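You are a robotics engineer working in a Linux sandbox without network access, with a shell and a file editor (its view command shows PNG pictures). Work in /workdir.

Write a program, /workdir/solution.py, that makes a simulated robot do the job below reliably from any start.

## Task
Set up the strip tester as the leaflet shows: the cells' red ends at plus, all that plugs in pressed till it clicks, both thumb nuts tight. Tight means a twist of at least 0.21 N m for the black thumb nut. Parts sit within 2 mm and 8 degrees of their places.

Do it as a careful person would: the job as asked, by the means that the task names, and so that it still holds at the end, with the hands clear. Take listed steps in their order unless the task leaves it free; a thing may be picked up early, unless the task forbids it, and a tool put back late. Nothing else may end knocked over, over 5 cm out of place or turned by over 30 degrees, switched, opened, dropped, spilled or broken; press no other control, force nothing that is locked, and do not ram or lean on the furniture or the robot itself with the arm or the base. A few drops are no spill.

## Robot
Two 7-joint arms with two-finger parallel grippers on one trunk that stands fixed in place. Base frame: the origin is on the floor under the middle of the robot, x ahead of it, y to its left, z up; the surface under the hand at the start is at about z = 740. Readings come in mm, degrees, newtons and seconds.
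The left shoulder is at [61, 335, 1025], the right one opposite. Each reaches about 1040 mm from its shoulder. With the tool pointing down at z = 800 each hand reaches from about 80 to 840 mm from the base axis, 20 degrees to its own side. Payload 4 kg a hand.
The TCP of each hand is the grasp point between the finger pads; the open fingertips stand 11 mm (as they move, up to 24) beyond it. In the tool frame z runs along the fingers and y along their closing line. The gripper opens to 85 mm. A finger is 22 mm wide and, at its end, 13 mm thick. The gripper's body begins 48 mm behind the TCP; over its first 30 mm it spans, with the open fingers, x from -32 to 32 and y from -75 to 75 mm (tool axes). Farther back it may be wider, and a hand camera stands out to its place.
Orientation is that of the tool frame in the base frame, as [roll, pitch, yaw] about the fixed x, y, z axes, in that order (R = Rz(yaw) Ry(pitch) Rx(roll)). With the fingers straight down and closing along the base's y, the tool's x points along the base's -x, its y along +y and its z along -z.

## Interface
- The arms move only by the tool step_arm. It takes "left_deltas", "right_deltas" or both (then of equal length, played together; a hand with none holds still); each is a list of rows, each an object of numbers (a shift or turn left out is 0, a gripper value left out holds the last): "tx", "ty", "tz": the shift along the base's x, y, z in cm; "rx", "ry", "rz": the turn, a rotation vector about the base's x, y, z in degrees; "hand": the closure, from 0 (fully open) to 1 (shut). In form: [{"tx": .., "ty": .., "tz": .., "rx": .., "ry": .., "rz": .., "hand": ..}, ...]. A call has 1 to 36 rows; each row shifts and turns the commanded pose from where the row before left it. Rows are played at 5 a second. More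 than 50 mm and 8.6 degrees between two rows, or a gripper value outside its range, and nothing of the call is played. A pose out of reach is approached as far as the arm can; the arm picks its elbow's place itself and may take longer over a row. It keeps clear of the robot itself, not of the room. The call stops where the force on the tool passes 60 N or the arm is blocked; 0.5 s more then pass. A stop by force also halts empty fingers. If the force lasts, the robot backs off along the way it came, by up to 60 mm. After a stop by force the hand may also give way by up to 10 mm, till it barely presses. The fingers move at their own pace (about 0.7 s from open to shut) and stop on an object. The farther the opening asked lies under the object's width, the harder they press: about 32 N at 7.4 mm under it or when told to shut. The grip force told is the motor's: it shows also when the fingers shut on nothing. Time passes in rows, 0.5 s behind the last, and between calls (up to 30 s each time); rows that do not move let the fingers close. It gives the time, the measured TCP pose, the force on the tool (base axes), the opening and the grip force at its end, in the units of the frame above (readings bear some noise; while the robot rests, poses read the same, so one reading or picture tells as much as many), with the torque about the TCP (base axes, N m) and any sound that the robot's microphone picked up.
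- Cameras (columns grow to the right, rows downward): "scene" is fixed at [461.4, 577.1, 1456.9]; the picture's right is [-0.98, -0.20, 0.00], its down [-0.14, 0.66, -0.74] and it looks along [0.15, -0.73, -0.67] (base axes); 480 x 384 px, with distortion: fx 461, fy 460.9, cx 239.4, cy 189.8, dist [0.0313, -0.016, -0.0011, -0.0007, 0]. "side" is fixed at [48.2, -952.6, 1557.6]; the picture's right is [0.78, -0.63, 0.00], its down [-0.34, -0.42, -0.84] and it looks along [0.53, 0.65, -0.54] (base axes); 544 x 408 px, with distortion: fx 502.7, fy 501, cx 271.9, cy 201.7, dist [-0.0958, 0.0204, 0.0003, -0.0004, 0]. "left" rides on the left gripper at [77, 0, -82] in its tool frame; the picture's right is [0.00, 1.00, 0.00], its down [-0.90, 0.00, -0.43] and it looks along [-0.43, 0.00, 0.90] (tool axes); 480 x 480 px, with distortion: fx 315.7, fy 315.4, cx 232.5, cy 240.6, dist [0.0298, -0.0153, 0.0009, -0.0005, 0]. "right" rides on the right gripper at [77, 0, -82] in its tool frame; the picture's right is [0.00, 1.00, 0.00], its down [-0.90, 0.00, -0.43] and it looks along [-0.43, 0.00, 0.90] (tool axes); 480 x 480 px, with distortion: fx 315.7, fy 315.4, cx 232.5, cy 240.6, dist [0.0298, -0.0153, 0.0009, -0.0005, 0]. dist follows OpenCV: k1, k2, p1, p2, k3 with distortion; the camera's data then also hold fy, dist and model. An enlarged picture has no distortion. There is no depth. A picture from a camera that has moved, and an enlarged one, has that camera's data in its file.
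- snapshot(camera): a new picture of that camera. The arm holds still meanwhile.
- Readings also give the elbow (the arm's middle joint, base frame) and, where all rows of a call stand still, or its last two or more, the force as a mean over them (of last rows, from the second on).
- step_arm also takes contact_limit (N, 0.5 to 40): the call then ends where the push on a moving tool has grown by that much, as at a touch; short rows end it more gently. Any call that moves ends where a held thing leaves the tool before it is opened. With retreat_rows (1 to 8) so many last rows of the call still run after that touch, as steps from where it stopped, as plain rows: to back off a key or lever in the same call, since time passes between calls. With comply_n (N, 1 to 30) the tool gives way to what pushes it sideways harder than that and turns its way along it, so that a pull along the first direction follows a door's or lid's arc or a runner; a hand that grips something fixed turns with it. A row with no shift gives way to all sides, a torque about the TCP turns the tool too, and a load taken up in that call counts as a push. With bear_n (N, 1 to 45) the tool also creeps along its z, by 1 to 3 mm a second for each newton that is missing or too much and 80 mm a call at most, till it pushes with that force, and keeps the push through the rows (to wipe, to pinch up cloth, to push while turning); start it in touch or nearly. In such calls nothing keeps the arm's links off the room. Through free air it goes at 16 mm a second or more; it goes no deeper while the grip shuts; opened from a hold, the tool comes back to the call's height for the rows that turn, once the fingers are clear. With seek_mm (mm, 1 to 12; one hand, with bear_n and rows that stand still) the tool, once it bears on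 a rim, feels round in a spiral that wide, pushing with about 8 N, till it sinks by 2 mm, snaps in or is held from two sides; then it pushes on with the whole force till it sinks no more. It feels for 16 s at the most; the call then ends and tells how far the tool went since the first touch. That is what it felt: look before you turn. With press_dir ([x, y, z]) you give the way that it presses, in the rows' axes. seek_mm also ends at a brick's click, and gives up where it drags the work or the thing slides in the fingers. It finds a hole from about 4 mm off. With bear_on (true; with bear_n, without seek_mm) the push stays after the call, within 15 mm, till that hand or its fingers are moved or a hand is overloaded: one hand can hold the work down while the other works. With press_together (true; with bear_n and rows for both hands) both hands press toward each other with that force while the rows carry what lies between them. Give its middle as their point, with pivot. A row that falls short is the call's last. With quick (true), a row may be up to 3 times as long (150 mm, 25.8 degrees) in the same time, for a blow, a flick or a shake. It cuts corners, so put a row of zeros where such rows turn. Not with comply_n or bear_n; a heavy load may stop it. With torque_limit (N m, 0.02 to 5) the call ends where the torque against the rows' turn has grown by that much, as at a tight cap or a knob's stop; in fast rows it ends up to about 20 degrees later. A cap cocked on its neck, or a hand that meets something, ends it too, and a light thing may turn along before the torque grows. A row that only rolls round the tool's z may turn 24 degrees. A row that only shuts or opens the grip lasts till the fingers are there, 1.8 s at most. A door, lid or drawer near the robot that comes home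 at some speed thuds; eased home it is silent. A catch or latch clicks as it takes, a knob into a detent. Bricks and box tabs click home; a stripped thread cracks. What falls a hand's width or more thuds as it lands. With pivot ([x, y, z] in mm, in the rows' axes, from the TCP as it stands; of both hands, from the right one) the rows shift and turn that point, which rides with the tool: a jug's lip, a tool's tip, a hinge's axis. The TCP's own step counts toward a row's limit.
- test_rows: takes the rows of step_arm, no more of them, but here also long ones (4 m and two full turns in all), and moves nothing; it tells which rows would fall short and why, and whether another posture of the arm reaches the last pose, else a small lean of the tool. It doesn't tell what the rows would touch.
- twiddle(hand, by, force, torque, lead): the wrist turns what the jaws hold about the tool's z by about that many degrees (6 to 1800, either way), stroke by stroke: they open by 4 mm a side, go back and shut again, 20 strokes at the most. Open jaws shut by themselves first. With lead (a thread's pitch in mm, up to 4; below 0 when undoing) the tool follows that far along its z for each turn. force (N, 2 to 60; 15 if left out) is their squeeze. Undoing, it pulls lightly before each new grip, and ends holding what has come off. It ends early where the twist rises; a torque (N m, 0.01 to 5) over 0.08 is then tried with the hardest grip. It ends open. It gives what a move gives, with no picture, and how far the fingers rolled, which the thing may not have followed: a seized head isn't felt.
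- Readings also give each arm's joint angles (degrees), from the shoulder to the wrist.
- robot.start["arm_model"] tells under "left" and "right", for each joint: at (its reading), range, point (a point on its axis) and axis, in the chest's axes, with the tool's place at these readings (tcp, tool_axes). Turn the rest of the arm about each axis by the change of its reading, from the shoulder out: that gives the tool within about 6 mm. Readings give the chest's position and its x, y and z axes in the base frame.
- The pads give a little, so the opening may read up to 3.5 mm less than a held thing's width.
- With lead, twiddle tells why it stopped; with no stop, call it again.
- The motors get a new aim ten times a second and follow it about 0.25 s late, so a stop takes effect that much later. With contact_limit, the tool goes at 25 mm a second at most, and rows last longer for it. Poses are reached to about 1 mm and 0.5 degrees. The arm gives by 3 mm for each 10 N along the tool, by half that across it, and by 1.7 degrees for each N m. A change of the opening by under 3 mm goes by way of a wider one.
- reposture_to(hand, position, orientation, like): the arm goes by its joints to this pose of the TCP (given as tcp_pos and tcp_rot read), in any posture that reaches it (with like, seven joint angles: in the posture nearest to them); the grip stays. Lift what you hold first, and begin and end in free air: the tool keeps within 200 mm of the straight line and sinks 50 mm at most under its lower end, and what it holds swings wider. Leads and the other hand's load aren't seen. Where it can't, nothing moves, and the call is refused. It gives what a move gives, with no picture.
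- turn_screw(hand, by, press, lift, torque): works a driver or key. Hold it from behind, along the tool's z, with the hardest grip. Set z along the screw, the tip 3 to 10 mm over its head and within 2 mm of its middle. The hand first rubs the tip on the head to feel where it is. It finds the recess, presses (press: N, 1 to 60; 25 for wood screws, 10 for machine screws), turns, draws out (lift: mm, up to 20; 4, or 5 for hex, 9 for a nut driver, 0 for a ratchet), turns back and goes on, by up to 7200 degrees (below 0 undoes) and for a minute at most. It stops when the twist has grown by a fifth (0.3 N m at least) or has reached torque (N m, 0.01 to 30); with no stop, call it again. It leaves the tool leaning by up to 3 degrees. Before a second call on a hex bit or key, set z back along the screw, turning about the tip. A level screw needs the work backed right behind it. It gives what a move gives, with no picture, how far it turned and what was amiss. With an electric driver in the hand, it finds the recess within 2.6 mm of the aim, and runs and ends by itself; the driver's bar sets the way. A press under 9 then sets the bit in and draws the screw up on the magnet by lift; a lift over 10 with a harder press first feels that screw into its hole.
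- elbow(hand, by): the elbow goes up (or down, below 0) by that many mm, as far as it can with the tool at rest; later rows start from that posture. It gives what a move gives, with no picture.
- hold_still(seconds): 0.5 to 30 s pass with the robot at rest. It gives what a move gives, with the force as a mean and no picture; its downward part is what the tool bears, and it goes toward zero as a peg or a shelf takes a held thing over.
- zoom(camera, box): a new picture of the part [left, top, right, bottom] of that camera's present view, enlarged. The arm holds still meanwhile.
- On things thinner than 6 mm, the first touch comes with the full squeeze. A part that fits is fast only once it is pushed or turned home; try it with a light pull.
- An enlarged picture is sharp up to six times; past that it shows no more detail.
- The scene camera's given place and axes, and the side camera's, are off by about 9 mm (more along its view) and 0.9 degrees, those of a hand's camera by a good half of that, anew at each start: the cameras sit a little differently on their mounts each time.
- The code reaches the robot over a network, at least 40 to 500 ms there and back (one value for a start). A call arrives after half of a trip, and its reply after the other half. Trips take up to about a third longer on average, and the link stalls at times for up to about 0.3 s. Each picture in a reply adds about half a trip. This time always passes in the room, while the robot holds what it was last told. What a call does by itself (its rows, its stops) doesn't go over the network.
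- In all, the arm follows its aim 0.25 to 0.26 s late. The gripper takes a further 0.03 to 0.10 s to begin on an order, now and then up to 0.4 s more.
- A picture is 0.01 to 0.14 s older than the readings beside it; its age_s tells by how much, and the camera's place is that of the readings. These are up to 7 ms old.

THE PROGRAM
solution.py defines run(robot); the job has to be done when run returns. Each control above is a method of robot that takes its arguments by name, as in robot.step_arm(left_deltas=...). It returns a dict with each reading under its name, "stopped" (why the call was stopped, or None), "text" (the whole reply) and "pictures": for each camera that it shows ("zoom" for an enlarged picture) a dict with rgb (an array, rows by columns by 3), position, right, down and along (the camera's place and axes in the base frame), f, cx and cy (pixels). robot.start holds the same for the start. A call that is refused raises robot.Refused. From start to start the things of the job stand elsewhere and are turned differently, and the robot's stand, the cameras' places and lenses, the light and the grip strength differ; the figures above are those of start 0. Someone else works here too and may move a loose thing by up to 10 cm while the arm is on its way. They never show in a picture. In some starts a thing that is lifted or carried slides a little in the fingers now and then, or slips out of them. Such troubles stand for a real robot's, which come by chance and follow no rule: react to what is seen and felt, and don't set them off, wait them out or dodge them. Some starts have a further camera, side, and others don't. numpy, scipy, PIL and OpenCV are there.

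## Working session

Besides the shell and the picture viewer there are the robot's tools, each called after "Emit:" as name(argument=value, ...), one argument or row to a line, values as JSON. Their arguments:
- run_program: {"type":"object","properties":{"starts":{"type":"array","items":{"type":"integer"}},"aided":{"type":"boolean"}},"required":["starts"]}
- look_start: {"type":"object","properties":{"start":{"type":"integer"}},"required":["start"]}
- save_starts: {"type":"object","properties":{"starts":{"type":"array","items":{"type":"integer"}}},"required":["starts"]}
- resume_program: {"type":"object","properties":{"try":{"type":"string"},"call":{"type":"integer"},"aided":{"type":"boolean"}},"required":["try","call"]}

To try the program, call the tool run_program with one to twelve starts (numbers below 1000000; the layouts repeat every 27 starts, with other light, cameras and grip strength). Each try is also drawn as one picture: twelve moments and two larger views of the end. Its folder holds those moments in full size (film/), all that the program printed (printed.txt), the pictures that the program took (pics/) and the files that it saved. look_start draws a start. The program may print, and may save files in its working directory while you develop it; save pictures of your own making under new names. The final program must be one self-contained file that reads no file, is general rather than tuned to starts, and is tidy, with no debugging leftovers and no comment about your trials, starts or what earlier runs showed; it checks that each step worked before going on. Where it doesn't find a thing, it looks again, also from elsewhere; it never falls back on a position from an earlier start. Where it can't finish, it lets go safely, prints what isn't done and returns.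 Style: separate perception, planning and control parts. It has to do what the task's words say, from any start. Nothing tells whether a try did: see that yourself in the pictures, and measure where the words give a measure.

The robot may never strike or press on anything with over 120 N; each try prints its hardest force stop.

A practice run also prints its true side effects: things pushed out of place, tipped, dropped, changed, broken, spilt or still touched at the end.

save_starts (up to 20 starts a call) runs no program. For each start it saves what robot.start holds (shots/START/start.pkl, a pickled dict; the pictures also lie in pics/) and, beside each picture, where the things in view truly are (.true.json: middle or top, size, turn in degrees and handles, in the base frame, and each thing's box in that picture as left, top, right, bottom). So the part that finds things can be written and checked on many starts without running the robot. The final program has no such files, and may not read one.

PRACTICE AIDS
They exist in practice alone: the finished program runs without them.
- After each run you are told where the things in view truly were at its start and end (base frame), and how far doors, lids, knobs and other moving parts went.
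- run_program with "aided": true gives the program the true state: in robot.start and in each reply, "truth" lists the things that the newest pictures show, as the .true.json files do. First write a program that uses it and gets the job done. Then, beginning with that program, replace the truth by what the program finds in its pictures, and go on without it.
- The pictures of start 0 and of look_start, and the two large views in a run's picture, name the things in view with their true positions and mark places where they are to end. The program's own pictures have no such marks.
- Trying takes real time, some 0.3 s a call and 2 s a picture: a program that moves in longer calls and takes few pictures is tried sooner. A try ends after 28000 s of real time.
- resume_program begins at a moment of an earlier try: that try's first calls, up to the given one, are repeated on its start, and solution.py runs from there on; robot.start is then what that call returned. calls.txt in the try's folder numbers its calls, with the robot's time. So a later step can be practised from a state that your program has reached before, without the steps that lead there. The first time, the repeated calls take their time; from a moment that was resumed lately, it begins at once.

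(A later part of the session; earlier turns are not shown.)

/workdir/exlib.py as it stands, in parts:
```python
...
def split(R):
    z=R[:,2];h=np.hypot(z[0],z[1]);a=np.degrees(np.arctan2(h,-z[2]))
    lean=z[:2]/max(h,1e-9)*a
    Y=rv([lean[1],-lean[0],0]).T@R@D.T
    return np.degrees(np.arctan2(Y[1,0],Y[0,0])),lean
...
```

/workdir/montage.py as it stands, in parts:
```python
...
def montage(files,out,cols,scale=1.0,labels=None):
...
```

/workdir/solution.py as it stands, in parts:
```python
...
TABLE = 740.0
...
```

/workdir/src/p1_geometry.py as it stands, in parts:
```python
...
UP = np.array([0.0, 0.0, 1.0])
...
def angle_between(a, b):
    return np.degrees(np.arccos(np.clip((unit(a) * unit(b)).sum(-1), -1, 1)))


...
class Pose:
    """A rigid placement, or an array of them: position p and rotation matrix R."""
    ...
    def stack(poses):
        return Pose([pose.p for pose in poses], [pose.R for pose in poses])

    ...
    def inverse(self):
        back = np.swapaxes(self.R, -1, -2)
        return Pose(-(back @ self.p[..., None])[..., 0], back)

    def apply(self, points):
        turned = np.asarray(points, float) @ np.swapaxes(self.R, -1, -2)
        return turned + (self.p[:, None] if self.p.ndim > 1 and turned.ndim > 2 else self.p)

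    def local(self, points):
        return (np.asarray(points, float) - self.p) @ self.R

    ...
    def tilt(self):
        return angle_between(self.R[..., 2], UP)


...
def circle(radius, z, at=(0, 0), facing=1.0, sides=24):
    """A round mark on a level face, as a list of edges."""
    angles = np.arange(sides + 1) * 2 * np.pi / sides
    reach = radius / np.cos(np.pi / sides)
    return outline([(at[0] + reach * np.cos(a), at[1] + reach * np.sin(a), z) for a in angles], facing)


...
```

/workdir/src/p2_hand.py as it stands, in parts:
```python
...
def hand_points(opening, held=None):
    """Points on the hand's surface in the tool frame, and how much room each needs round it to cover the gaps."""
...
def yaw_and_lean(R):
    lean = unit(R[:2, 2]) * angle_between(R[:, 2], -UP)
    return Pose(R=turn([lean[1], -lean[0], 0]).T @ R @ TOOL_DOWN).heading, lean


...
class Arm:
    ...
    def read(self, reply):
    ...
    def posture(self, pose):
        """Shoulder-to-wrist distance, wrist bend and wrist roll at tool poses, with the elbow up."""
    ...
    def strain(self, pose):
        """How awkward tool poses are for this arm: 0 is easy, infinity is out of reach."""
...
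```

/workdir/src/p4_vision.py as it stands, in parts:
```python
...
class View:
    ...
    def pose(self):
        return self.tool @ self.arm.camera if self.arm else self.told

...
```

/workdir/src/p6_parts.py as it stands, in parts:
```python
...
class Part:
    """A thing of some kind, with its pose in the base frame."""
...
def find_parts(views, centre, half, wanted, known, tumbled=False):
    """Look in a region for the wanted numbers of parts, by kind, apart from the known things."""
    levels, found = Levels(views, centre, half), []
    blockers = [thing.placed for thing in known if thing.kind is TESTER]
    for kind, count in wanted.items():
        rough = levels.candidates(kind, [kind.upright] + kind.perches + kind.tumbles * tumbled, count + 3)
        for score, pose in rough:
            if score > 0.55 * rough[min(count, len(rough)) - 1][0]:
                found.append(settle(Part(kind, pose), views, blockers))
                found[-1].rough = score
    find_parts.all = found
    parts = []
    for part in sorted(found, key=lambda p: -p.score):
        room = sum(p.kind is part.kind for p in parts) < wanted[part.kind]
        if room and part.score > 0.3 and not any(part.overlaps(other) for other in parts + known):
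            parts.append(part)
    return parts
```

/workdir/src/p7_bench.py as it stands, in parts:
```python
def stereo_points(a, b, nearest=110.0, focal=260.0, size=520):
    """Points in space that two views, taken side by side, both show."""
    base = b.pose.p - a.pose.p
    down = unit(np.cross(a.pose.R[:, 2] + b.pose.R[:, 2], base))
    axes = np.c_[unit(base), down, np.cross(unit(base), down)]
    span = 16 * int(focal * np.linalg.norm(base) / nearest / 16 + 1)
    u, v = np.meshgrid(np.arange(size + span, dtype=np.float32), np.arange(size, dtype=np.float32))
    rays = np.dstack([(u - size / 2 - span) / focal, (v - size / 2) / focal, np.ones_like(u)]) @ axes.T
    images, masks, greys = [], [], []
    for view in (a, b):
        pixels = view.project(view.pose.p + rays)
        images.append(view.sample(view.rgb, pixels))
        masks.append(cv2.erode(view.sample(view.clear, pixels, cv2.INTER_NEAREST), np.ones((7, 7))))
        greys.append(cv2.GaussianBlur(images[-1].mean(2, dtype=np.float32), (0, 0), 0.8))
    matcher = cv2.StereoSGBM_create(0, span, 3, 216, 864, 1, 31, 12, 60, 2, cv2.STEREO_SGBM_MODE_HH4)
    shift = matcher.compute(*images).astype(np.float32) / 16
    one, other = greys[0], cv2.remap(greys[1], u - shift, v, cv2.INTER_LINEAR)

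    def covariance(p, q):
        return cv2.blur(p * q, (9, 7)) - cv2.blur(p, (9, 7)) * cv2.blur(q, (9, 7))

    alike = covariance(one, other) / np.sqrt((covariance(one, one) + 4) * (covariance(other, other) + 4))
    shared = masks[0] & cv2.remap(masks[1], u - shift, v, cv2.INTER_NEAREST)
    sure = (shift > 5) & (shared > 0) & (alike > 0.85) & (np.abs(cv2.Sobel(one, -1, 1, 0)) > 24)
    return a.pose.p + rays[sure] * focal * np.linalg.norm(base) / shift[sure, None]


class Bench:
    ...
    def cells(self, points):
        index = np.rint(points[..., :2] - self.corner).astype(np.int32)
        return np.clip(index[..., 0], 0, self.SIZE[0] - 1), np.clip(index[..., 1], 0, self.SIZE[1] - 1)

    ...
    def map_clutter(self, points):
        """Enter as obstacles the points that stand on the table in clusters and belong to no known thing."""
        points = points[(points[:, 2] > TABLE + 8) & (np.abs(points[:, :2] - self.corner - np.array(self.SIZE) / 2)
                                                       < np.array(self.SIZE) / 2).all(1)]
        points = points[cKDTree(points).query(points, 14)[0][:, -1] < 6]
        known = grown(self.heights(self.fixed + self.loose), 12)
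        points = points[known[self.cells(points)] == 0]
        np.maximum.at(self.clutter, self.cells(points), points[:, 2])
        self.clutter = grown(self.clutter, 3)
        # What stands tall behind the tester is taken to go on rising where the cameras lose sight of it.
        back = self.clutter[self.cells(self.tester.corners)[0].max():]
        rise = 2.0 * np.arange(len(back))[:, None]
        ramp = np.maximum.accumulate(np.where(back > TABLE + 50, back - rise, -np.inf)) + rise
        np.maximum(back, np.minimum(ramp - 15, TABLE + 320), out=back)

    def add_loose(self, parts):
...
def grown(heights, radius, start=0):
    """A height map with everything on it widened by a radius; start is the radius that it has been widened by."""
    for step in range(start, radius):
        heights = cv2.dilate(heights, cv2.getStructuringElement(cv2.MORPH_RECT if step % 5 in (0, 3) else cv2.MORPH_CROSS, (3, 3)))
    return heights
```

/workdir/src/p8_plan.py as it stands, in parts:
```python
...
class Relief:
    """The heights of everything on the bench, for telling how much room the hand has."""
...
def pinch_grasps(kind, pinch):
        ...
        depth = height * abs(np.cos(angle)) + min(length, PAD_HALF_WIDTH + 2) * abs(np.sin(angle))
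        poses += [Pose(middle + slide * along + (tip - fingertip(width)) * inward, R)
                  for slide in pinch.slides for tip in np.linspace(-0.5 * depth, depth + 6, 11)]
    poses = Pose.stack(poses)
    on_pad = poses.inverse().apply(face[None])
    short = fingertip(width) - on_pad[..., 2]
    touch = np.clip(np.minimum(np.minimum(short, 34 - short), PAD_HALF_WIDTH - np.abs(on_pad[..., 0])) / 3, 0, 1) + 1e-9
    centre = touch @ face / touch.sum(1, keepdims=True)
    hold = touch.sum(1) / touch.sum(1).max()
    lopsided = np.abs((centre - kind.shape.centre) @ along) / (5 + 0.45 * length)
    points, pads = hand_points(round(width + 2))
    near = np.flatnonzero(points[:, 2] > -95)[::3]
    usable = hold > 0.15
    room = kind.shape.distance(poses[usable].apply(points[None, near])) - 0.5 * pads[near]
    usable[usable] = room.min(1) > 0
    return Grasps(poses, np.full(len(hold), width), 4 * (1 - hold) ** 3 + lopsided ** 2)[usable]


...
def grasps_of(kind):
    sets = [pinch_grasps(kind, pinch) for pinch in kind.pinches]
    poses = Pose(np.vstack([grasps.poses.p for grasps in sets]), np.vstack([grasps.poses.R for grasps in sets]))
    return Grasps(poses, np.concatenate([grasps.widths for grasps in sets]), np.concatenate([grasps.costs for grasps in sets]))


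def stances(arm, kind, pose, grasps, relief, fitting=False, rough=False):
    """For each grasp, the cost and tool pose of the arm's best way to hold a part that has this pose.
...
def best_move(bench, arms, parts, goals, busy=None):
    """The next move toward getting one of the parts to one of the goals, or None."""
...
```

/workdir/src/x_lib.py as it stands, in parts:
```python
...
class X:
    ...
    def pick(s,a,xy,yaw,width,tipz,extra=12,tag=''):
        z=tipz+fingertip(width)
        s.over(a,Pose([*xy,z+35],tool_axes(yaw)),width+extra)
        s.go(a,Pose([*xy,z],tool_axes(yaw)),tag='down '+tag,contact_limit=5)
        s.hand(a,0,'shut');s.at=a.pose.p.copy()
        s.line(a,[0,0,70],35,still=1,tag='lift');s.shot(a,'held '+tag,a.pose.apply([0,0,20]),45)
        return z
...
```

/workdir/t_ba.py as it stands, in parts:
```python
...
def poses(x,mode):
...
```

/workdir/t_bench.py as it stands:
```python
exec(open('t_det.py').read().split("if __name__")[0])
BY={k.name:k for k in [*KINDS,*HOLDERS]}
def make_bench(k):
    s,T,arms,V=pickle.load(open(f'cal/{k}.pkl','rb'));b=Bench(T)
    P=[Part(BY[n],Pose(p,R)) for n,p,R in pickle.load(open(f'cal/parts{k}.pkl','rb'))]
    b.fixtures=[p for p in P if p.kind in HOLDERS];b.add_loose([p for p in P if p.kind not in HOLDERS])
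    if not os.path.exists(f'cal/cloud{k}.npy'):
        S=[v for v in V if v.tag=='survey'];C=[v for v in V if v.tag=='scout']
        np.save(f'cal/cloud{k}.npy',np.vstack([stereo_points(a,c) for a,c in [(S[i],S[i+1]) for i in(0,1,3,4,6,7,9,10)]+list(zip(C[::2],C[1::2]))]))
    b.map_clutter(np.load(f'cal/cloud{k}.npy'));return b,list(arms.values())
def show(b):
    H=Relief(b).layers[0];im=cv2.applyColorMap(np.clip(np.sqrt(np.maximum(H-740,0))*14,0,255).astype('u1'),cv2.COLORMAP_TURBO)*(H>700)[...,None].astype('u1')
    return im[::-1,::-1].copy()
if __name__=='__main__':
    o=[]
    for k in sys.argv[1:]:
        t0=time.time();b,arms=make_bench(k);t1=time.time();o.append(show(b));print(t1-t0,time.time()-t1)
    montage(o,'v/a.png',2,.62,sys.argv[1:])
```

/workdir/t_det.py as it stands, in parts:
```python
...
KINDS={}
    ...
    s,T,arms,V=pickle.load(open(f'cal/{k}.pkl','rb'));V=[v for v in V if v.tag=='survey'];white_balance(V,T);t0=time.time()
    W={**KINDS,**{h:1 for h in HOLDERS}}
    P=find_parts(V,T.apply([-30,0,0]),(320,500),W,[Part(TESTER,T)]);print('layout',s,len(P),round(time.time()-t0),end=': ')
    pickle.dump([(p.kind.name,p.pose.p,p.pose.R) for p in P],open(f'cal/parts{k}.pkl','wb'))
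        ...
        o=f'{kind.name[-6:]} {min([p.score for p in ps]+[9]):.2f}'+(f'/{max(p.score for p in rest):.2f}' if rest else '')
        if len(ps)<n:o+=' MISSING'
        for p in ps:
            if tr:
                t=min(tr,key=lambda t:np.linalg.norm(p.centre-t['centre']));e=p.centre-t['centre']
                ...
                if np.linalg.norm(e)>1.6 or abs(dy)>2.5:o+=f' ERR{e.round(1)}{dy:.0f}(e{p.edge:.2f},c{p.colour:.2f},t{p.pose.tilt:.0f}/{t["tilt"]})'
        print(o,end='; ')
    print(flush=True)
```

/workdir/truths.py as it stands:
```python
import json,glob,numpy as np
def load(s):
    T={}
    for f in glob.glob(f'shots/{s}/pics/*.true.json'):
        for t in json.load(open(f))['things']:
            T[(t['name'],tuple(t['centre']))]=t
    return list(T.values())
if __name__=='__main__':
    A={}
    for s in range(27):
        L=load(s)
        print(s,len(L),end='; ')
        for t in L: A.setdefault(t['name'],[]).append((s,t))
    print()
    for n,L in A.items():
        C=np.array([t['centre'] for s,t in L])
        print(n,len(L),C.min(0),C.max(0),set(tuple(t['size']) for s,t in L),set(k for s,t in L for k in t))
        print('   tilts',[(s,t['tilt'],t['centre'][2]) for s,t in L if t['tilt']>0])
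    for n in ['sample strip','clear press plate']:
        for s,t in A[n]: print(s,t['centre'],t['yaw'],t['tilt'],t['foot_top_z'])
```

View /workdir/v/a.png

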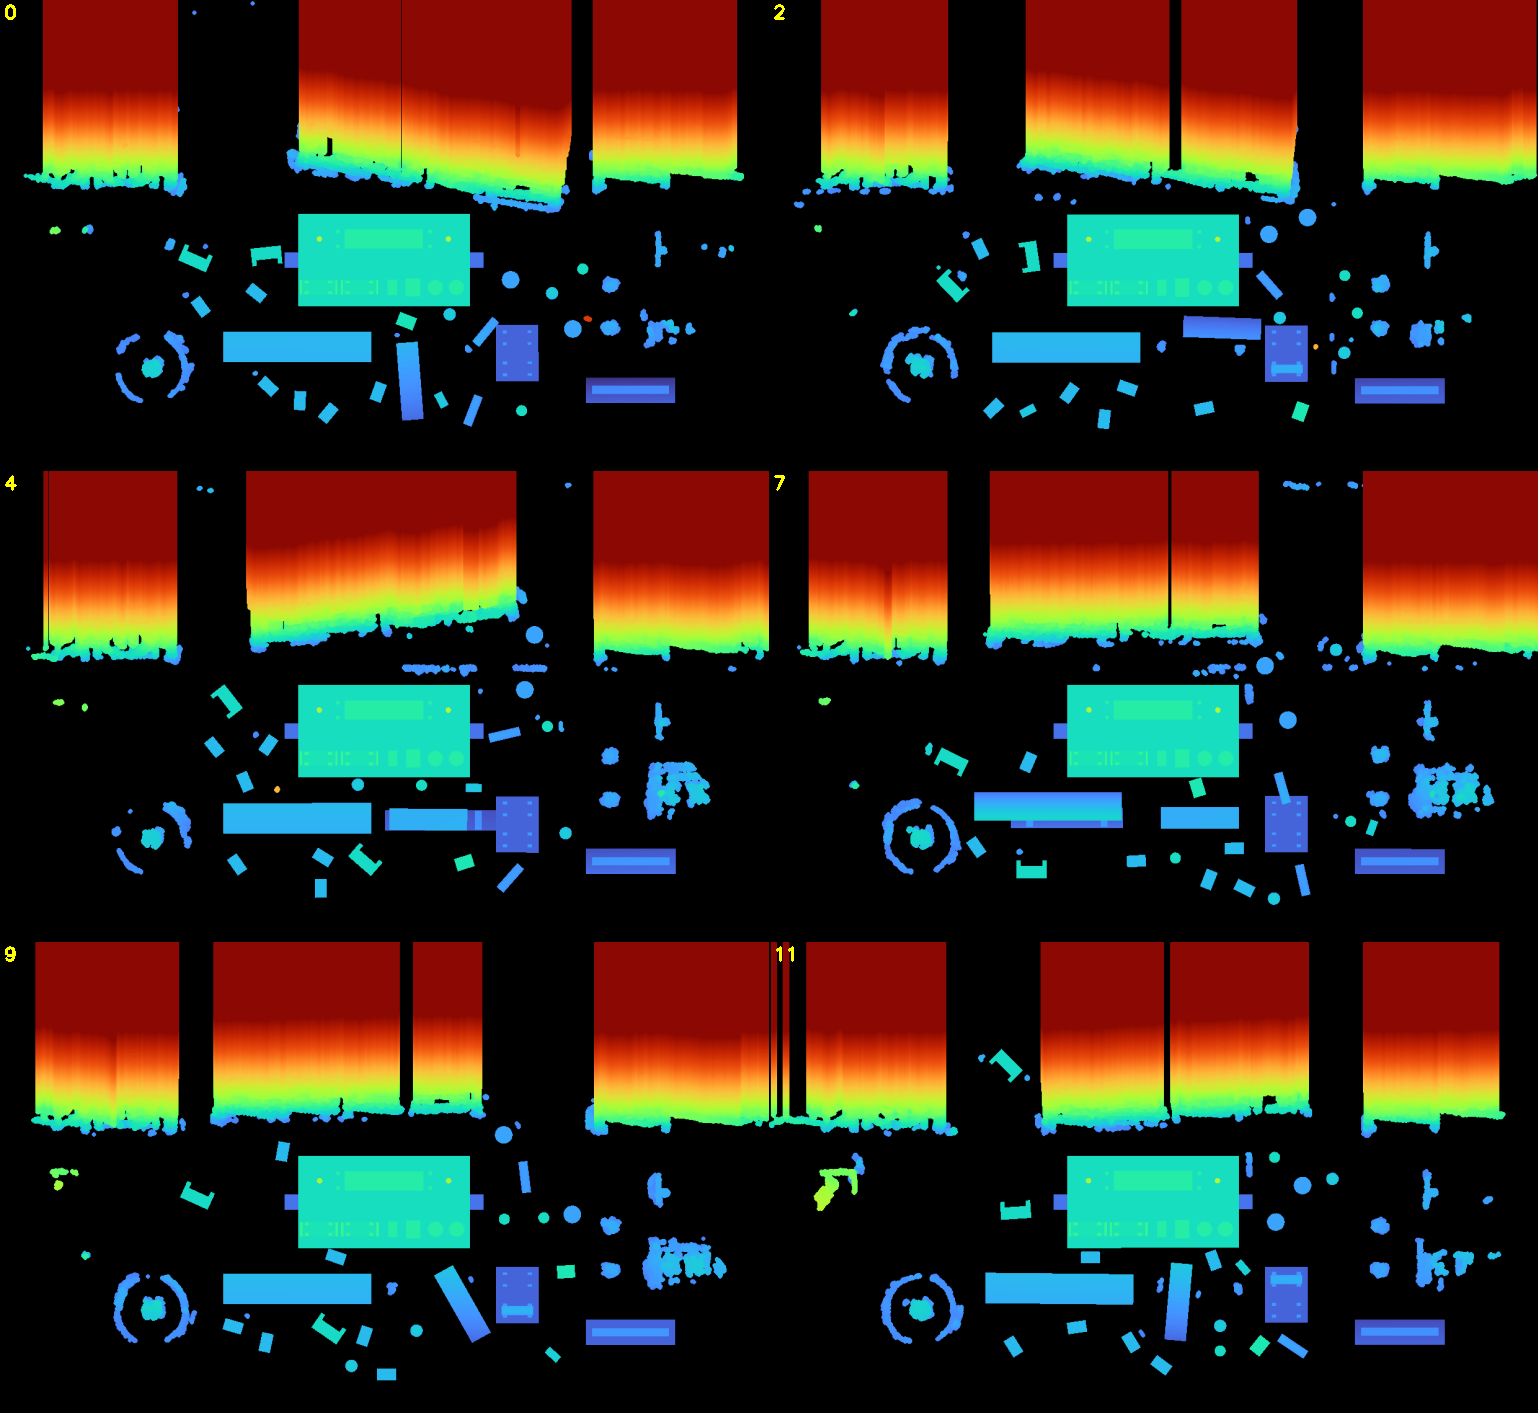

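```bash
cd /workdir && python3 - <<'E'
s=open('src/p7_bench.py').read()
s=s.replace('''        self.clutter = grown(self.clutter, 3)
''','''        self.clutter = grown(self.clutter, 3)
        _, label, statistics, _ = cv2.connectedComponentsWithStats((self.clutter > 0).astype(np.uint8))
        self.clutter[statistics[label, cv2.CC_STAT_AREA] < 190] = 0
''').replace("TABLE + 8) &","TABLE + 10) &")
s=s.replace('''        np.maximum(back, np.minimum(ramp - 15, TABLE + 320), out=back)
''','''        ramp = cv2.morphologyEx(np.maximum(ramp, 0).astype(np.float32), cv2.MORPH_CLOSE, np.ones((1, 41)))
        np.maximum(back, np.minimum(ramp - 15, TABLE + 320), out=back)
        unseen = np.abs(np.arange(self.SIZE[1]) + self.LOW[1]) > SEARCH_HALF[1]
        self.clutter[:, unseen] = np.maximum(self.clutter[:, unseen], TABLE + 130)
''')
s=s.replace("def stereo_points(","SEARCH_MIDDLE, SEARCH_HALF = (-30, 0, 0), (320, 480)\n\n\ndef stereo_points(")
open('src/p7_bench.py','w').write(s)
s=open('src/p6_parts.py').read()
s=s.replace("key=lambda p: -p.score):\n        room","key=lambda p: -p.score * (0.75 if p.kind in HOLDERS else 1)):\n        room")
open('src/p6_parts.py','w').write(s)
s=open('t_det.py').read()
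s=s.replace("{h:1 for h in HOLDERS}","{h:2 for h in HOLDERS}").replace("(320,500)","SEARCH_HALF").replace("if len(ps)<n:","if len(ps)<n and kind not in HOLDERS:")
s=s.replace("        for p in ps:\n","        if kind in HOLDERS:o+=str([T.local(p.centre)[:2].round().astype(int).tolist() for p in ps])\n        if kind is STRIP:o+=f' h{ps[0].pose.heading:.0f}/'+str(tr[0]['yaw'])\n        for p in ps:\n")
s=s.replace("        print(o,end='; ')","        if kind in HOLDERS or kind is STRIP or 'ERR' in o or 'MISS' in o:print(o,end='; ')")
open('t_det.py','w').write(s)
E
cat > t_plan.py <<'E'
exec(open('t_bench.py').read().split("if __name__")[0])
def frontier(step,todo):
    if step[0][0] is not BLOCK or len(todo)==len(step):return todo
    i=[step.index(t) for t in step if t not in todo]
    return [t for t in todo if step.index(t) in(min(i)-1,max(i)+1)]
for k in sys.argv[1:]:
    b,arms=make_bench(k);T=b.tester.pose;busy=None;t0=time.time();print('layout',k,T.p[:2].round(),end=': ')
    for step in LEAFLET:
        todo=list(step);n=0
        while todo and n<12:
            n+=1;fr=frontier(step,todo);kind=fr[0][0]
            if kind is BLOCK and len(todo)==6: fr=[min(todo,key=lambda t:abs((T@t[1]).p[1]))]
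            fr=[t for t in fr if t[0] is kind];goals=[T@t[1] for t in fr]
            m=best_move(b,arms,[p for p in b.loose if p.kind is kind],goals,busy)
            if m is None: print('NONE',kind.name);break
            busy=m.arm;b.loose.remove(m.part)
            g=m.part.pose.inverse()@m.pick
            print(f"{kind.name.split()[-1][:3]}{m.arm.name[0].upper()}{'' if m.fitting else '*'}{m.cost:.1f}/{angle_between(m.pick.R[:,2],-UP):.0f}°w{m.width:.0f}",end=' ',flush=True)
            if m.fitting: b.fitted.append(Part(kind,m.goal));todo.remove(fr[goals.index(m.goal)])
            else: b.loose.append(Part(kind,m.goal))
    print(round(time.time()-t0),'s')
E
export OMP_NUM_THREADS=1 OPENBLAS_NUM_THREADS=1; (python3 t_det.py 0 1 2 3 4 5 6 > /tmp/a.txt 2>&1 &  python3 t_det.py 7 8 9 10 11 12 >/tmp/b.txt 2>&1; wait); cat /tmp/a.txt /tmp/b.txt; timeout 300 python3 t_plan.py 4 0
```

```text
layout 0 25 24:  strip 0.76/0.31 h-176/-176.0; holder 0.40/0.24[[-150, -215], [173, 87]]; holder 0.58/0.44[[-210, -398], [-140, -75]]; holder 0.68[[-139, 140]]; 
layout 1 24 24:  strip 0.72 h-90/-90.0; holder 0.32/0.25[[-150, -215], [197, 147]]; holder 0.55/0.39[[-210, -394], [-140, -75]]; holder 9.00[]; 
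layout 2 24 23:  strip 0.76 h88/88.0; holder 0.66/0.27[[-150, -215]]; holder 0.64/0.59[[-210, -398], [-140, -75]]; holder 0.59[[-140, 139]]; 
layout 3 25 24:  strip 0.69 h-89/-89.0; holder 0.39/0.30[[-150, -215], [189, -167]]; holder 0.53/0.30[[-210, -398], [-140, -75]]; holder 0.58[[-141, 140]]; 
layout 4 26 31:  strip 0.79 h-90/-90.0; holder 0.32/0.30[[-150, -215], [171, 172]]; holder 0.42/0.31[[-210, -398], [135, 411]]; holder 0.40[[-144, -92], [-141, 175]]; 
layout 5 25 29:  strip 0.80 h-90/-90.0; holder 0.40/0.32[[-150, -215], [184, -143]]; holder 0.61/0.42[[-140, -75], [-210, -398]]; holder 0.39[[-141, 174]]; 
layout 6 25 28:  strip 0.77 h-90/-90.0; holder 0.31/0.28[[-150, -215], [202, -114]]; holder 0.66[[-210, -398], [-140, -75]]; holder 0.43[[-141, 175]]; 
layout 7 25 28:  strip 0.76 h-90/-90.0; holder 0.33/0.27[[-150, -215], [178, -118]]; holder 0.59/0.43[[-210, -398], [-140, -75]]; holder 0.71[[-139, 139]]; 
layout 8 26 23:  strip 0.77 h-92/-92.0; holder 0.37/0.21[[-150, -215], [178, 66]]; holder 0.36/0.31[[-209, -398], [176, -325]]; holder 0.45/0.36[[-139, 140], [-144, -91]]; 
layout 9 25 22:  strip 0.77 h30/30.0; holder 0.31/0.31[[-150, -215], [203, 231]]; holder 0.51/0.44[[-210, -397], [-140, -75]]; holder 0.58[[-141, 140]]; 
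layout 10 25 24:  block 0.64 ERR[ 0.1 -0.   2.2]0(e0.82,c1.00,t2/0);  strip 0.76 h-90/-90.0; cell 0.74 ERR[0.3 2.  0.9]-0(e0.78,c0.96,t2/3) ERR[-0.6  2.   0.3]0(e0.77,c0.94,t1/3); holder 0.35/0.30[[-150, -215], [152, 101]]; holder 0.62/0.17[[-210, -398], [-140, -75]]; holder 0.61[[-141, 139]]; 
layout 11 25 31:  strip 0.75 h-5/-5.0; cell 0.60 ERR[1.6 1.8 1.3]-1(e0.67,c0.84,t10/128); holder 0.39[[-150, -215], [152, 127]]; holder 0.64/0.30[[-210, -398], [-140, -75]]; holder 0.56[[-141, 140]]; 
layout 12 25 30:  strip 0.81 h-89/-89.0; holder 0.43/0.25[[-150, -215], [168, 82]]; holder 0.54/0.44[[-210, -398], [-140, -75]]; holder 0.60[[-141, 139]]; Traceback (most recent call last):
  File "/workdir/t_plan.py", line 1, in <module>
    exec(open('t_bench.py').read().split("if __name__")[0])
    ~~~~^^^^^^^^^^^^^^^^^^^^^^^^^^^^^^^^^^^^^^^^^^^^^^^^^^^
  File "<string>", line 1
    exec(open('t_det.py').read().split("
                                       ^
SyntaxError: unterminated string literal (detected at line 1)
```

```bash
cd /workdir && python3 - <<'E'
s=open('src/p6_parts.py').read()
s=s.replace("key=lambda p: -p.score * (0.75 if p.kind in HOLDERS else 1)):\n        room","key=lambda p: -p.score):\n        room")
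open('src/p6_parts.py','w').write(s)
s=open('t_det.py').read()
s=s.replace("W={**KINDS,**{h:2 for h in HOLDERS}}\n    P=find_parts(V,T.apply([-30,0,0]),SEARCH_HALF,W,[Part(TESTER,T)]);","W={**KINDS,**{h:1 for h in HOLDERS}}\n    P=find_parts(V,T.apply([-30,0,0]),SEARCH_HALF,KINDS,[Part(TESTER,T)]);P+=find_parts(V,T.apply([-170,0,0]),(110,290),{h:1 for h in HOLDERS},P+[Part(TESTER,T)]);")
open('t_det.py','w').write(s)
s=open('t_plan.py').read()
s=s.replace('''.split("if __name__")[0])''','''.rsplit("if __name__",1)[0])''')
open('t_plan.py','w').write(s)
E
export OMP_NUM_THREADS=1 OPENBLAS_NUM_THREADS=1; (python3 t_det.py 0 1 2 3 4 5 6 > /tmp/a.txt 2>&1 &  python3 t_det.py 7 8 9 10 11 12 >/tmp/b.txt 2>&1; wait); cat /tmp/a.txt /tmp/b.txt; timeout 300 python3 t_plan.py 4 0
```

```text
layout 0 23 24:  strip 0.76 h-176/-176.0; holder 0.66[[-150, -215]]; holder 0.58[[-140, -75]]; holder 0.56[[-140, 139]]; 
layout 1 23 22:  strip 0.72 h-90/-90.0; holder 0.54[[-150, -215]]; holder 0.55[[-140, -75]]; holder 0.69[[-139, 140]]; 
layout 2 23 24:  strip 0.76 h88/88.0; holder 0.66[[-150, -215]]; holder 0.63[[-140, -75]]; holder 0.59[[-140, 139]]; 
layout 3 23 28:  strip 0.69 h-89/-89.0; holder 0.68[[-150, -215]]; holder 0.53[[-140, -75]]; holder 0.64[[-139, 140]]; 
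layout 4 23 27:  strip 0.79 h-90/-90.0; holder 0.70[[-151, -215]]; holder 0.67[[-140, -75]]; holder 0.54[[-140, 139]]; 
layout 5 23 28:  strip 0.80 h-90/-90.0; holder 0.63[[-150, -215]]; holder 0.64[[-140, -75]]; holder 0.50[[-141, 139]]; 
layout 6 23 25:  strip 0.77 h-90/-90.0; holder 0.57[[-150, -215]]; holder 0.65[[-140, -75]]; holder 0.53[[-140, 139]]; 
layout 7 23 24:  strip 0.76 h-90/-90.0; holder 0.71[[-150, -215]]; holder 0.60[[-140, -75]]; holder 0.70[[-139, 139]]; 
layout 8 23 22:  strip 0.77 h-92/-92.0; holder 0.65[[-150, -215]]; holder 0.53[[-140, -75]]; holder 0.51[[-141, 139]]; 
layout 9 23 24:  strip 0.77 h30/30.0; holder 0.64[[-150, -215]]; holder 0.53[[-140, -75]]; holder 0.70[[-139, 140]]; 
layout 10 23 29:  block 0.64 ERR[ 0.1 -0.   2.2]0(e0.82,c1.00,t2/0);  strip 0.76 h-90/-90.0; cell 0.74 ERR[0.3 2.  0.9]-0(e0.78,c0.96,t2/3) ERR[-0.6  2.   0.3]0(e0.77,c0.94,t1/3); holder 0.61[[-150, -215]]; holder 0.62[[-140, -75]]; holder 0.61[[-141, 139]]; 
layout 11 22 25:  strip 0.75 h-5/-5.0; cell 0.60 ERR[1.6 1.8 1.3]-1(e0.67,c0.84,t10/128); holder 0.64[[-150, -215]]; holder 0.64[[-140, -75]]; holder 9.00[]; 
layout 12 22 27:  strip 0.81 h-89/-89.0; holder 0.64[[-150, -215]]; holder 9.00[]; holder 0.57/0.40[[-141, 139]]; 
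layout 4 [625.  10.]: bloR1.8/0°w30 bloR1.9/0°w30 bloL2.4/0°w30 bloL2.0/0°w30 bloL2.1/0°w30 bloL3.1/0°w30 stoL0.6/10°w48 stoL0.7/0°w48 strL1.5/0°w34 sleL3.8/40°w17 sleR5.5/40°w17 plaR1.5/10°w48 nutR0.5/0°w28 nutR1.2/10°w28 celR2.2/0°w14 celR4.5/7°w14 fusR1.1/3°w24 relR0.4/0°w28 lamR5.3/20°w19 lamR1.1/0°w19 31 s
layout 0 [775. -90.]: bloL5.3/30°w18 bloR15.7/40°w30 bloR14.4/40°w30 bloR16.1/30°w30 bloR18.2/27°w30 bloL*20.3/0°w30 bloR15.0/30°w30 stoL16.3/50°w48 stoL*16.7/10°w48 stoR11.1/40°w48 strR21.0/36°w34 sleR3.7/40°w17 sleL4.4/40°w17 plaR13.7/40°w48 nutR1.5/20°w28 nutR2.9/30°w28 celR3.4/10°w14 celR4.8/5°w14 fusR0.9/6°w24 relR1.0/1°w28 lamR1.0/0°w19 lamR3.6/10°w19 20 s
```

```bash
cd /workdir && python3 - <<'E'
s=open('t_plan.py').read()
s=s.replace('''            print(f"{kind''','''            from copy import copy
            gs=grasps_of(kind);al=(Pose.stack([m.part.pose])[0]@kind.turns)[:,None]@gs.poses[None];d=np.linalg.norm(al.p-m.pick.p,axis=-1)+np.abs(al.R-m.pick.R).sum((-1,-2))*10
            gi=np.unravel_index(d.argmin(),d.shape);c,tl=stances(m.arm,kind,m.goal,gs[[gi[1]]],Relief(b),m.fitting);tip=((tl[0]@gs.poses[gi[1]].inverse())@kind.turns).tilt.min()
            if m.cost>6: print(f"[put{c[0]:.0f} q{gs.costs[gi[1]]:.1f} tip{tip:.0f} lean{angle_between(tl.R[0,:,2],-UP):.0f}]",end='')
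            print(f"{kind''')
open('t_plan.py','w').write(s)
E
export OMP_NUM_THREADS=1 OPENBLAS_NUM_THREADS=1; (python3 t_plan.py 0 1 2 3  5 6 > /tmp/a.txt 2>&1 &  python3 t_plan.py 7 8 9 10 11 12 >/tmp/b.txt 2>&1; wait); cat /tmp/a.txt /tmp/b.txt
```

```text
layout 0 [775. -90.]: bloL5.3/30°w18 [put12 q2.5 tip4 lean41]bloR15.7/40°w30 [put11 q2.5 tip4 lean41]bloR14.4/40°w30 [put13 q2.5 tip5 lean31]bloR16.1/30°w30 [put12 q2.7 tip5 lean31]bloR18.2/27°w30 [put0 q0.0 tip0 lean0]bloL*20.3/0°w30 [put11 q2.7 tip5 lean31]bloR15.0/30°w30 [put11 q1.3 tip4 lean51]stoL16.3/50°w48 [put0 q0.2 tip0 lean10]stoL*16.7/10°w48 [put9 q0.3 tip4 lean40]stoR11.1/40°w48 [put16 q2.0 tip6 lean32]strR21.0/36°w34 sleR3.7/40°w17 sleL4.4/40°w17 [put11 q0.6 tip4 lean41]plaR13.7/40°w48 nutR1.5/20°w28 nutR2.9/30°w28 celR3.4/10°w14 celR4.8/5°w14 fusR0.9/6°w24 relR1.0/1°w28 lamR1.0/0°w19 lamR3.6/10°w19 34 s
layout 1 [725. 110.]: bloL4.1/20°w30 bloL4.5/10°w30 bloL4.0/10°w30 bloL3.8/10°w30 bloL3.9/10°w30 bloL5.4/20°w30 stoL1.3/10°w48 stoL4.0/20°w48 strL3.7/10°w34 sleL4.0/40°w17 sleR4.5/40°w17 plaL3.6/20°w48 nutR2.3/20°w28 [put1 q2.4 tip0 lean40]nutR80.3/40°w28 celL5.7/24°w14 [put2 q1.9 tip0 lean15]celL6.4/15°w14 fusL1.8/3°w24 relR2.0/20°w28 lamL2.2/0°w19 lamL1.6/10°w19 31 s
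layout 2 [726. -40.]: bloL3.8/20°w18 bloL5.5/30°w30 bloR5.9/20°w30 bloR5.1/20°w30 bloR5.1/20°w30 [put0 q0.0 tip0 lean0]bloL*10.1/0°w30 bloR4.4/10°w30 stoL2.9/30°w48 stoL5.0/50°w48 NONE sample strip
sleR4.5/40°w17 sleL5.8/40°w17 plaR3.3/30°w48 nutR1.0/10°w28 nutR2.0/20°w28 celR2.4/0°w14 celR4.2/4°w14 fusR1.5/13°w24 relR0.3/0°w28 lamR1.2/0°w19 lamR1.1/0°w19 36 s
layout 3 [625. -40.]: bloL1.8/0°w30 bloL1.7/0°w30 bloL2.1/0°w30 bloR2.4/0°w30 bloR3.2/10°w30 bloR3.9/10°w30 stoR1.2/20°w48 stoL1.2/0°w48 strL2.1/0°w34 sleL3.9/30°w17 sleR4.5/40°w17 plaR1.2/2°w48 nutR0.5/0°w28 nutR0.8/10°w28 celR1.5/0°w14 [put2 q1.9 tip0 lean15]celR10.9/17°w14 fusR1.3/7°w24 relR0.4/0°w28 lamR1.4/0°w19 lamR1.6/10°w19 36 s
layout 5 [625.  10.]: bloR1.7/0°w30 bloR1.8/0°w30 bloR1.8/0°w30 bloR2.4/0°w30 bloL2.7/0°w30 bloL3.8/10°w30 stoL0.6/10°w48 [put1 q3.0 tip0 lean20]stoL6.1/20°w48 strL1.7/0°w34 sleL3.6/40°w17 sleR4.5/40°w17 plaR1.3/10°w48 nutR0.5/0°w28 nutR1.1/10°w28 celR2.1/3°w14 [put4 q2.4 tip0 lean18]celR9.3/9°w14 fusL1.7/5°w24 relL0.3/0°w28 lamL1.6/0°w19 lamR2.1/0°w19 37 s
layout 6 [ 475. -140.]: bloR1.7/0°w30 bloR2.0/0°w30 bloR2.4/0°w30 bloR2.4/10°w30 bloR4.1/20°w30 bloR4.0/20°w30 stoR0.5/0°w48 stoR0.7/10°w48 strR2.6/10°w34 sleR3.7/30°w17 sleL4.1/40°w17 plaL1.8/4°w48 nutR1.5/0°w28 nutR1.1/0°w28 celR5.4/7°w14 [put2 q1.9 tip0 lean15]celR7.5/11°w14 fusR4.5/3°w12 relR0.5/0°w28 lamR1.0/0°w19 lamR1.7/10°w19 37 s
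layout 7 [625.  60.]: bloL1.8/0°w30 bloL1.7/0°w30 bloL1.7/0°w30 bloL1.9/0°w30 bloL2.0/0°w30 bloL2.2/0°w30 stoL0.6/0°w48 stoL0.7/10°w48 strL2.4/0°w34 sleL3.6/40°w17 sleR4.4/40°w17 [put2 q2.8 tip0 lean30]plaR21.3/35°w48 nutR0.5/0°w28 nutR1.9/20°w28 celR2.7/5°w14 [put2 q1.9 tip0 lean15]celL6.2/0°w14 fusR2.9/10°w12 relR3.3/0°w20 lamR1.3/0°w19 lamR1.5/10°w19 44 s
layout 8 [675. -40.]: bloR2.5/10°w30 bloR2.5/10°w30 bloR2.4/0°w30 bloR2.7/10°w30 bloL3.0/10°w30 [put0 q0.3 tip0 lean10]bloL*7.5/10°w18 bloR2.4/0°w30 stoL1.2/10°w48 stoL3.3/30°w48 strR2.7/10°w34 sleR3.6/40°w17 [put8 q1.9 tip0 lean20]sleR10.5/20°w17 plaR1.3/10°w48 nutR0.5/0°w28 nutR1.6/20°w28 celR2.3/0°w14 celR4.9/7°w14 fusR1.0/4°w24 relR0.3/0°w28 lamR3.0/8°w19 lamR1.1/0°w19 40 s
layout 9 [625.  60.]: bloR1.7/0°w30 bloR2.1/0°w30 bloL2.6/0°w30 bloL2.1/0°w30 bloL4.4/10°w30 [put2 q2.4 tip0 lean30]bloL14.3/30°w30 stoL0.6/0°w48 stoL0.9/0°w48 strL2.2/9°w34 sleL3.8/30°w17 sleR4.2/40°w17 plaR1.6/10°w48 nutR0.5/0°w28 nutR1.7/20°w28 celR2.0/0°w14 celR5.3/8°w14 fusR1.0/10°w24 relR0.4/0°w28 lamR1.5/10°w19 lamR1.1/0°w19 41 s
layout 10 [725. -40.]: bloL3.9/20°w18 bloL5.3/30°w30 bloR5.8/20°w30 bloR5.8/20°w30 [put0 q0.0 tip0 lean0]bloL*10.5/0°w30 bloR5.2/20°w30 [put0 q0.7 tip0 lean10]bloR*10.8/10°w18 bloR3.7/10°w30 stoR1.5/30°w48 [put2 q2.9 tip0 lean40]stoR7.5/42°w48 strR4.9/20°w34 sleR3.6/40°w17 [put2 q2.4 tip0 lean50]sleL9.6/52°w17 plaR3.5/30°w48 nutR0.8/10°w28 nutR1.7/20°w28 celR2.7/11°w14 celR4.8/1°w14 fusR0.8/0°w24 relR0.4/0°w28 lamR1.4/0°w19 lamR1.1/0°w19 39 s
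layout 11 [725. -90.]: bloR4.2/20°w30 bloR4.3/20°w30 bloR3.8/10°w30 bloR3.5/10°w30 bloR3.7/10°w30 [put0 q0.5 tip0 lean10]bloR*9.5/10°w18 bloR2.9/10°w30 stoR2.0/20°w48 [put1 q0.1 tip0 lean40]stoL*83.4/42°w48 stoR2.8/30°w48 strR4.1/11°w34 sleR3.8/40°w17 sleL4.6/40°w17 plaR2.8/20°w48 nutR0.9/10°w28 nutR1.7/20°w28 celR1.7/5°w14 celR4.4/7°w14 fusR0.9/0°w24 relR0.4/0°w28 lamR1.5/0°w19 lamR1.1/0°w19 31 s
layout 12 [625. -40.]: bloL1.8/0°w30 bloL1.7/0°w30 bloL2.0/0°w30 bloR2.3/0°w30 bloR1.8/0°w30 bloR2.6/10°w30 stoL1.2/0°w48 stoL1.7/10°w48 strL1.8/1°w34 sleL4.1/50°w17 sleR5.1/40°w17 plaR1.2/2°w48 nutR0.5/0°w28 nutR1.0/10°w28 celR2.0/1°w14 celR4.5/4°w14 fusR1.3/10°w24 relR0.7/10°w28 lamR1.4/0°w19 lamR1.4/0°w19 32 s
```

```bash
cd /workdir && sed -i 's/hold = touch.sum(1) \/ touch.sum(1).max()/hold = np.minimum(touch.sum(1) \/ (0.75 * touch.sum(1).max()), 1)/; s/usable = hold > 0.15/usable = hold > 0.18/' src/p8_plan.py && cat > t_hard.py <<'E'
exec(open('t_bench.py').read().rsplit("if __name__",1)[0])
o=[]
for arg in sys.argv[1:]:
    k,name=arg.split(':');kind=eval(name);b,arms=make_bench(k);order=[s[0][0] for s in LEAFLET]
    b.loose=[p for p in b.loose if p.kind not in order[:order.index(kind)]]
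    worst=None
    for p in [p for p in b.loose if p.kind is kind]:
        rel=Relief(b,p);gs=grasps_of(kind);r=[(a,*stances(a,kind,p.pose,gs,rel)) for a in arms]
        a,c,t=min(r,key=lambda r:(r[1]+gs.costs).min());i=(c+gs.costs).argmin()
        if worst is None or c[i]>worst[0]:worst=(c[i],a,t[i],gs.widths[i],p,rel,gs.costs[i])
    c,a,t,w,p,rel,q=worst;print(arg,a.name,c,q,t.p,yaw_and_lean(t.R),np.round(a.posture(t)),a.strain(t),p.centre,p.pose.tilt)
    H=Relief(b).layers[0];im=cv2.applyColorMap(np.clip(np.sqrt(np.maximum(H-740,0))*14,0,255).astype('u1'),cv2.COLORMAP_TURBO)*(H>700)[...,None].astype('u1')
    im=cv2.resize(im,None,fx=2,fy=2,interpolation=0)
    P,pad=hand_points(round(w+6),round(w));W=t.apply(P);ce=b.cells(W);room=rel.RADII[sum(W[:,2]>=l[ce] for l in rel.layers)]-pad
    for i,j,r in zip(*ce,room):
        if r<10:cv2.circle(im,(int(2*j),int(2*i)),1,(255,255,255) if r<=0 else(255,0,255),-1)
        else: im[2*i,2*j]=(128,128,128)
    i,j=b.cells(p.centre);im=cv2.copyMakeBorder(im,300,300,300,300,0);o.append(im[2*i:2*i+600,2*j:2*j+600][::-1,::-1].copy())
montage(o,'v/a.png',3,.85,sys.argv[1:])
E
export OMP_NUM_THREADS=1 OPENBLAS_NUM_THREADS=1; python3 t_hard.py 1:NUT 2:STRIP 11:STOP 7:PLATE 9:BLOCK 3:CELL
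```

```text
1:NUT right 76.56249060879821 2.0106715885390196 [ 895.61 -175.2   768.02] (np.float64(-17.721873117856966), array([ 38.1 , -12.18])) [683.  36. 116.] 0.0 [ 912.01 -180.44  747.5 ] 0.0
2:STRIP right 77.76746237157624 5.274968874491283 [615.47 -86.51 770.74] (np.float64(-84.65359346389874), array([ -3.67, -35.21])) [716.  99.  57.] 0.5692968101405528 [ 616.23 -151.45  744.7 ] 13.621611543330802
11:STOP left 74.58129302894723 0.0280983813282519 [939.16 152.2  768.67] (np.float64(136.53072677808044), array([ 31.61, -27.53])) [724.  46.  57.] 1.1540554302200363 [944.72 147.53 756.  ] 0.0
7:PLATE right 17.6686890220238 1.763428660676519 [516.11 279.23 778.2 ] (np.float64(-98.97245265189684), array([-19.14,  29.15])) [724.  77.  49.] 1.435946701142138 [503.39 229.52 754.84] 29.673540332302007
9:BLOCK right 7.430337126016294 1.5793769237552653 [524.77 141.56 776.37] (np.float64(-18.518548054159915), array([18.96, -6.35])) [629.  54.  93.] 0.9059347578792221 [536.45 137.65 752.5 ] 0.0
3:CELL right 4.191199586950997 2.906991785154296 [ 478.94 -246.97  771.64] (np.float64(-177.92177653859284), array([-39.94,   1.07])) [626.  91.  -3.] 0.0 [ 453.68 -246.68  751.  ] 2.320060647718637
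```

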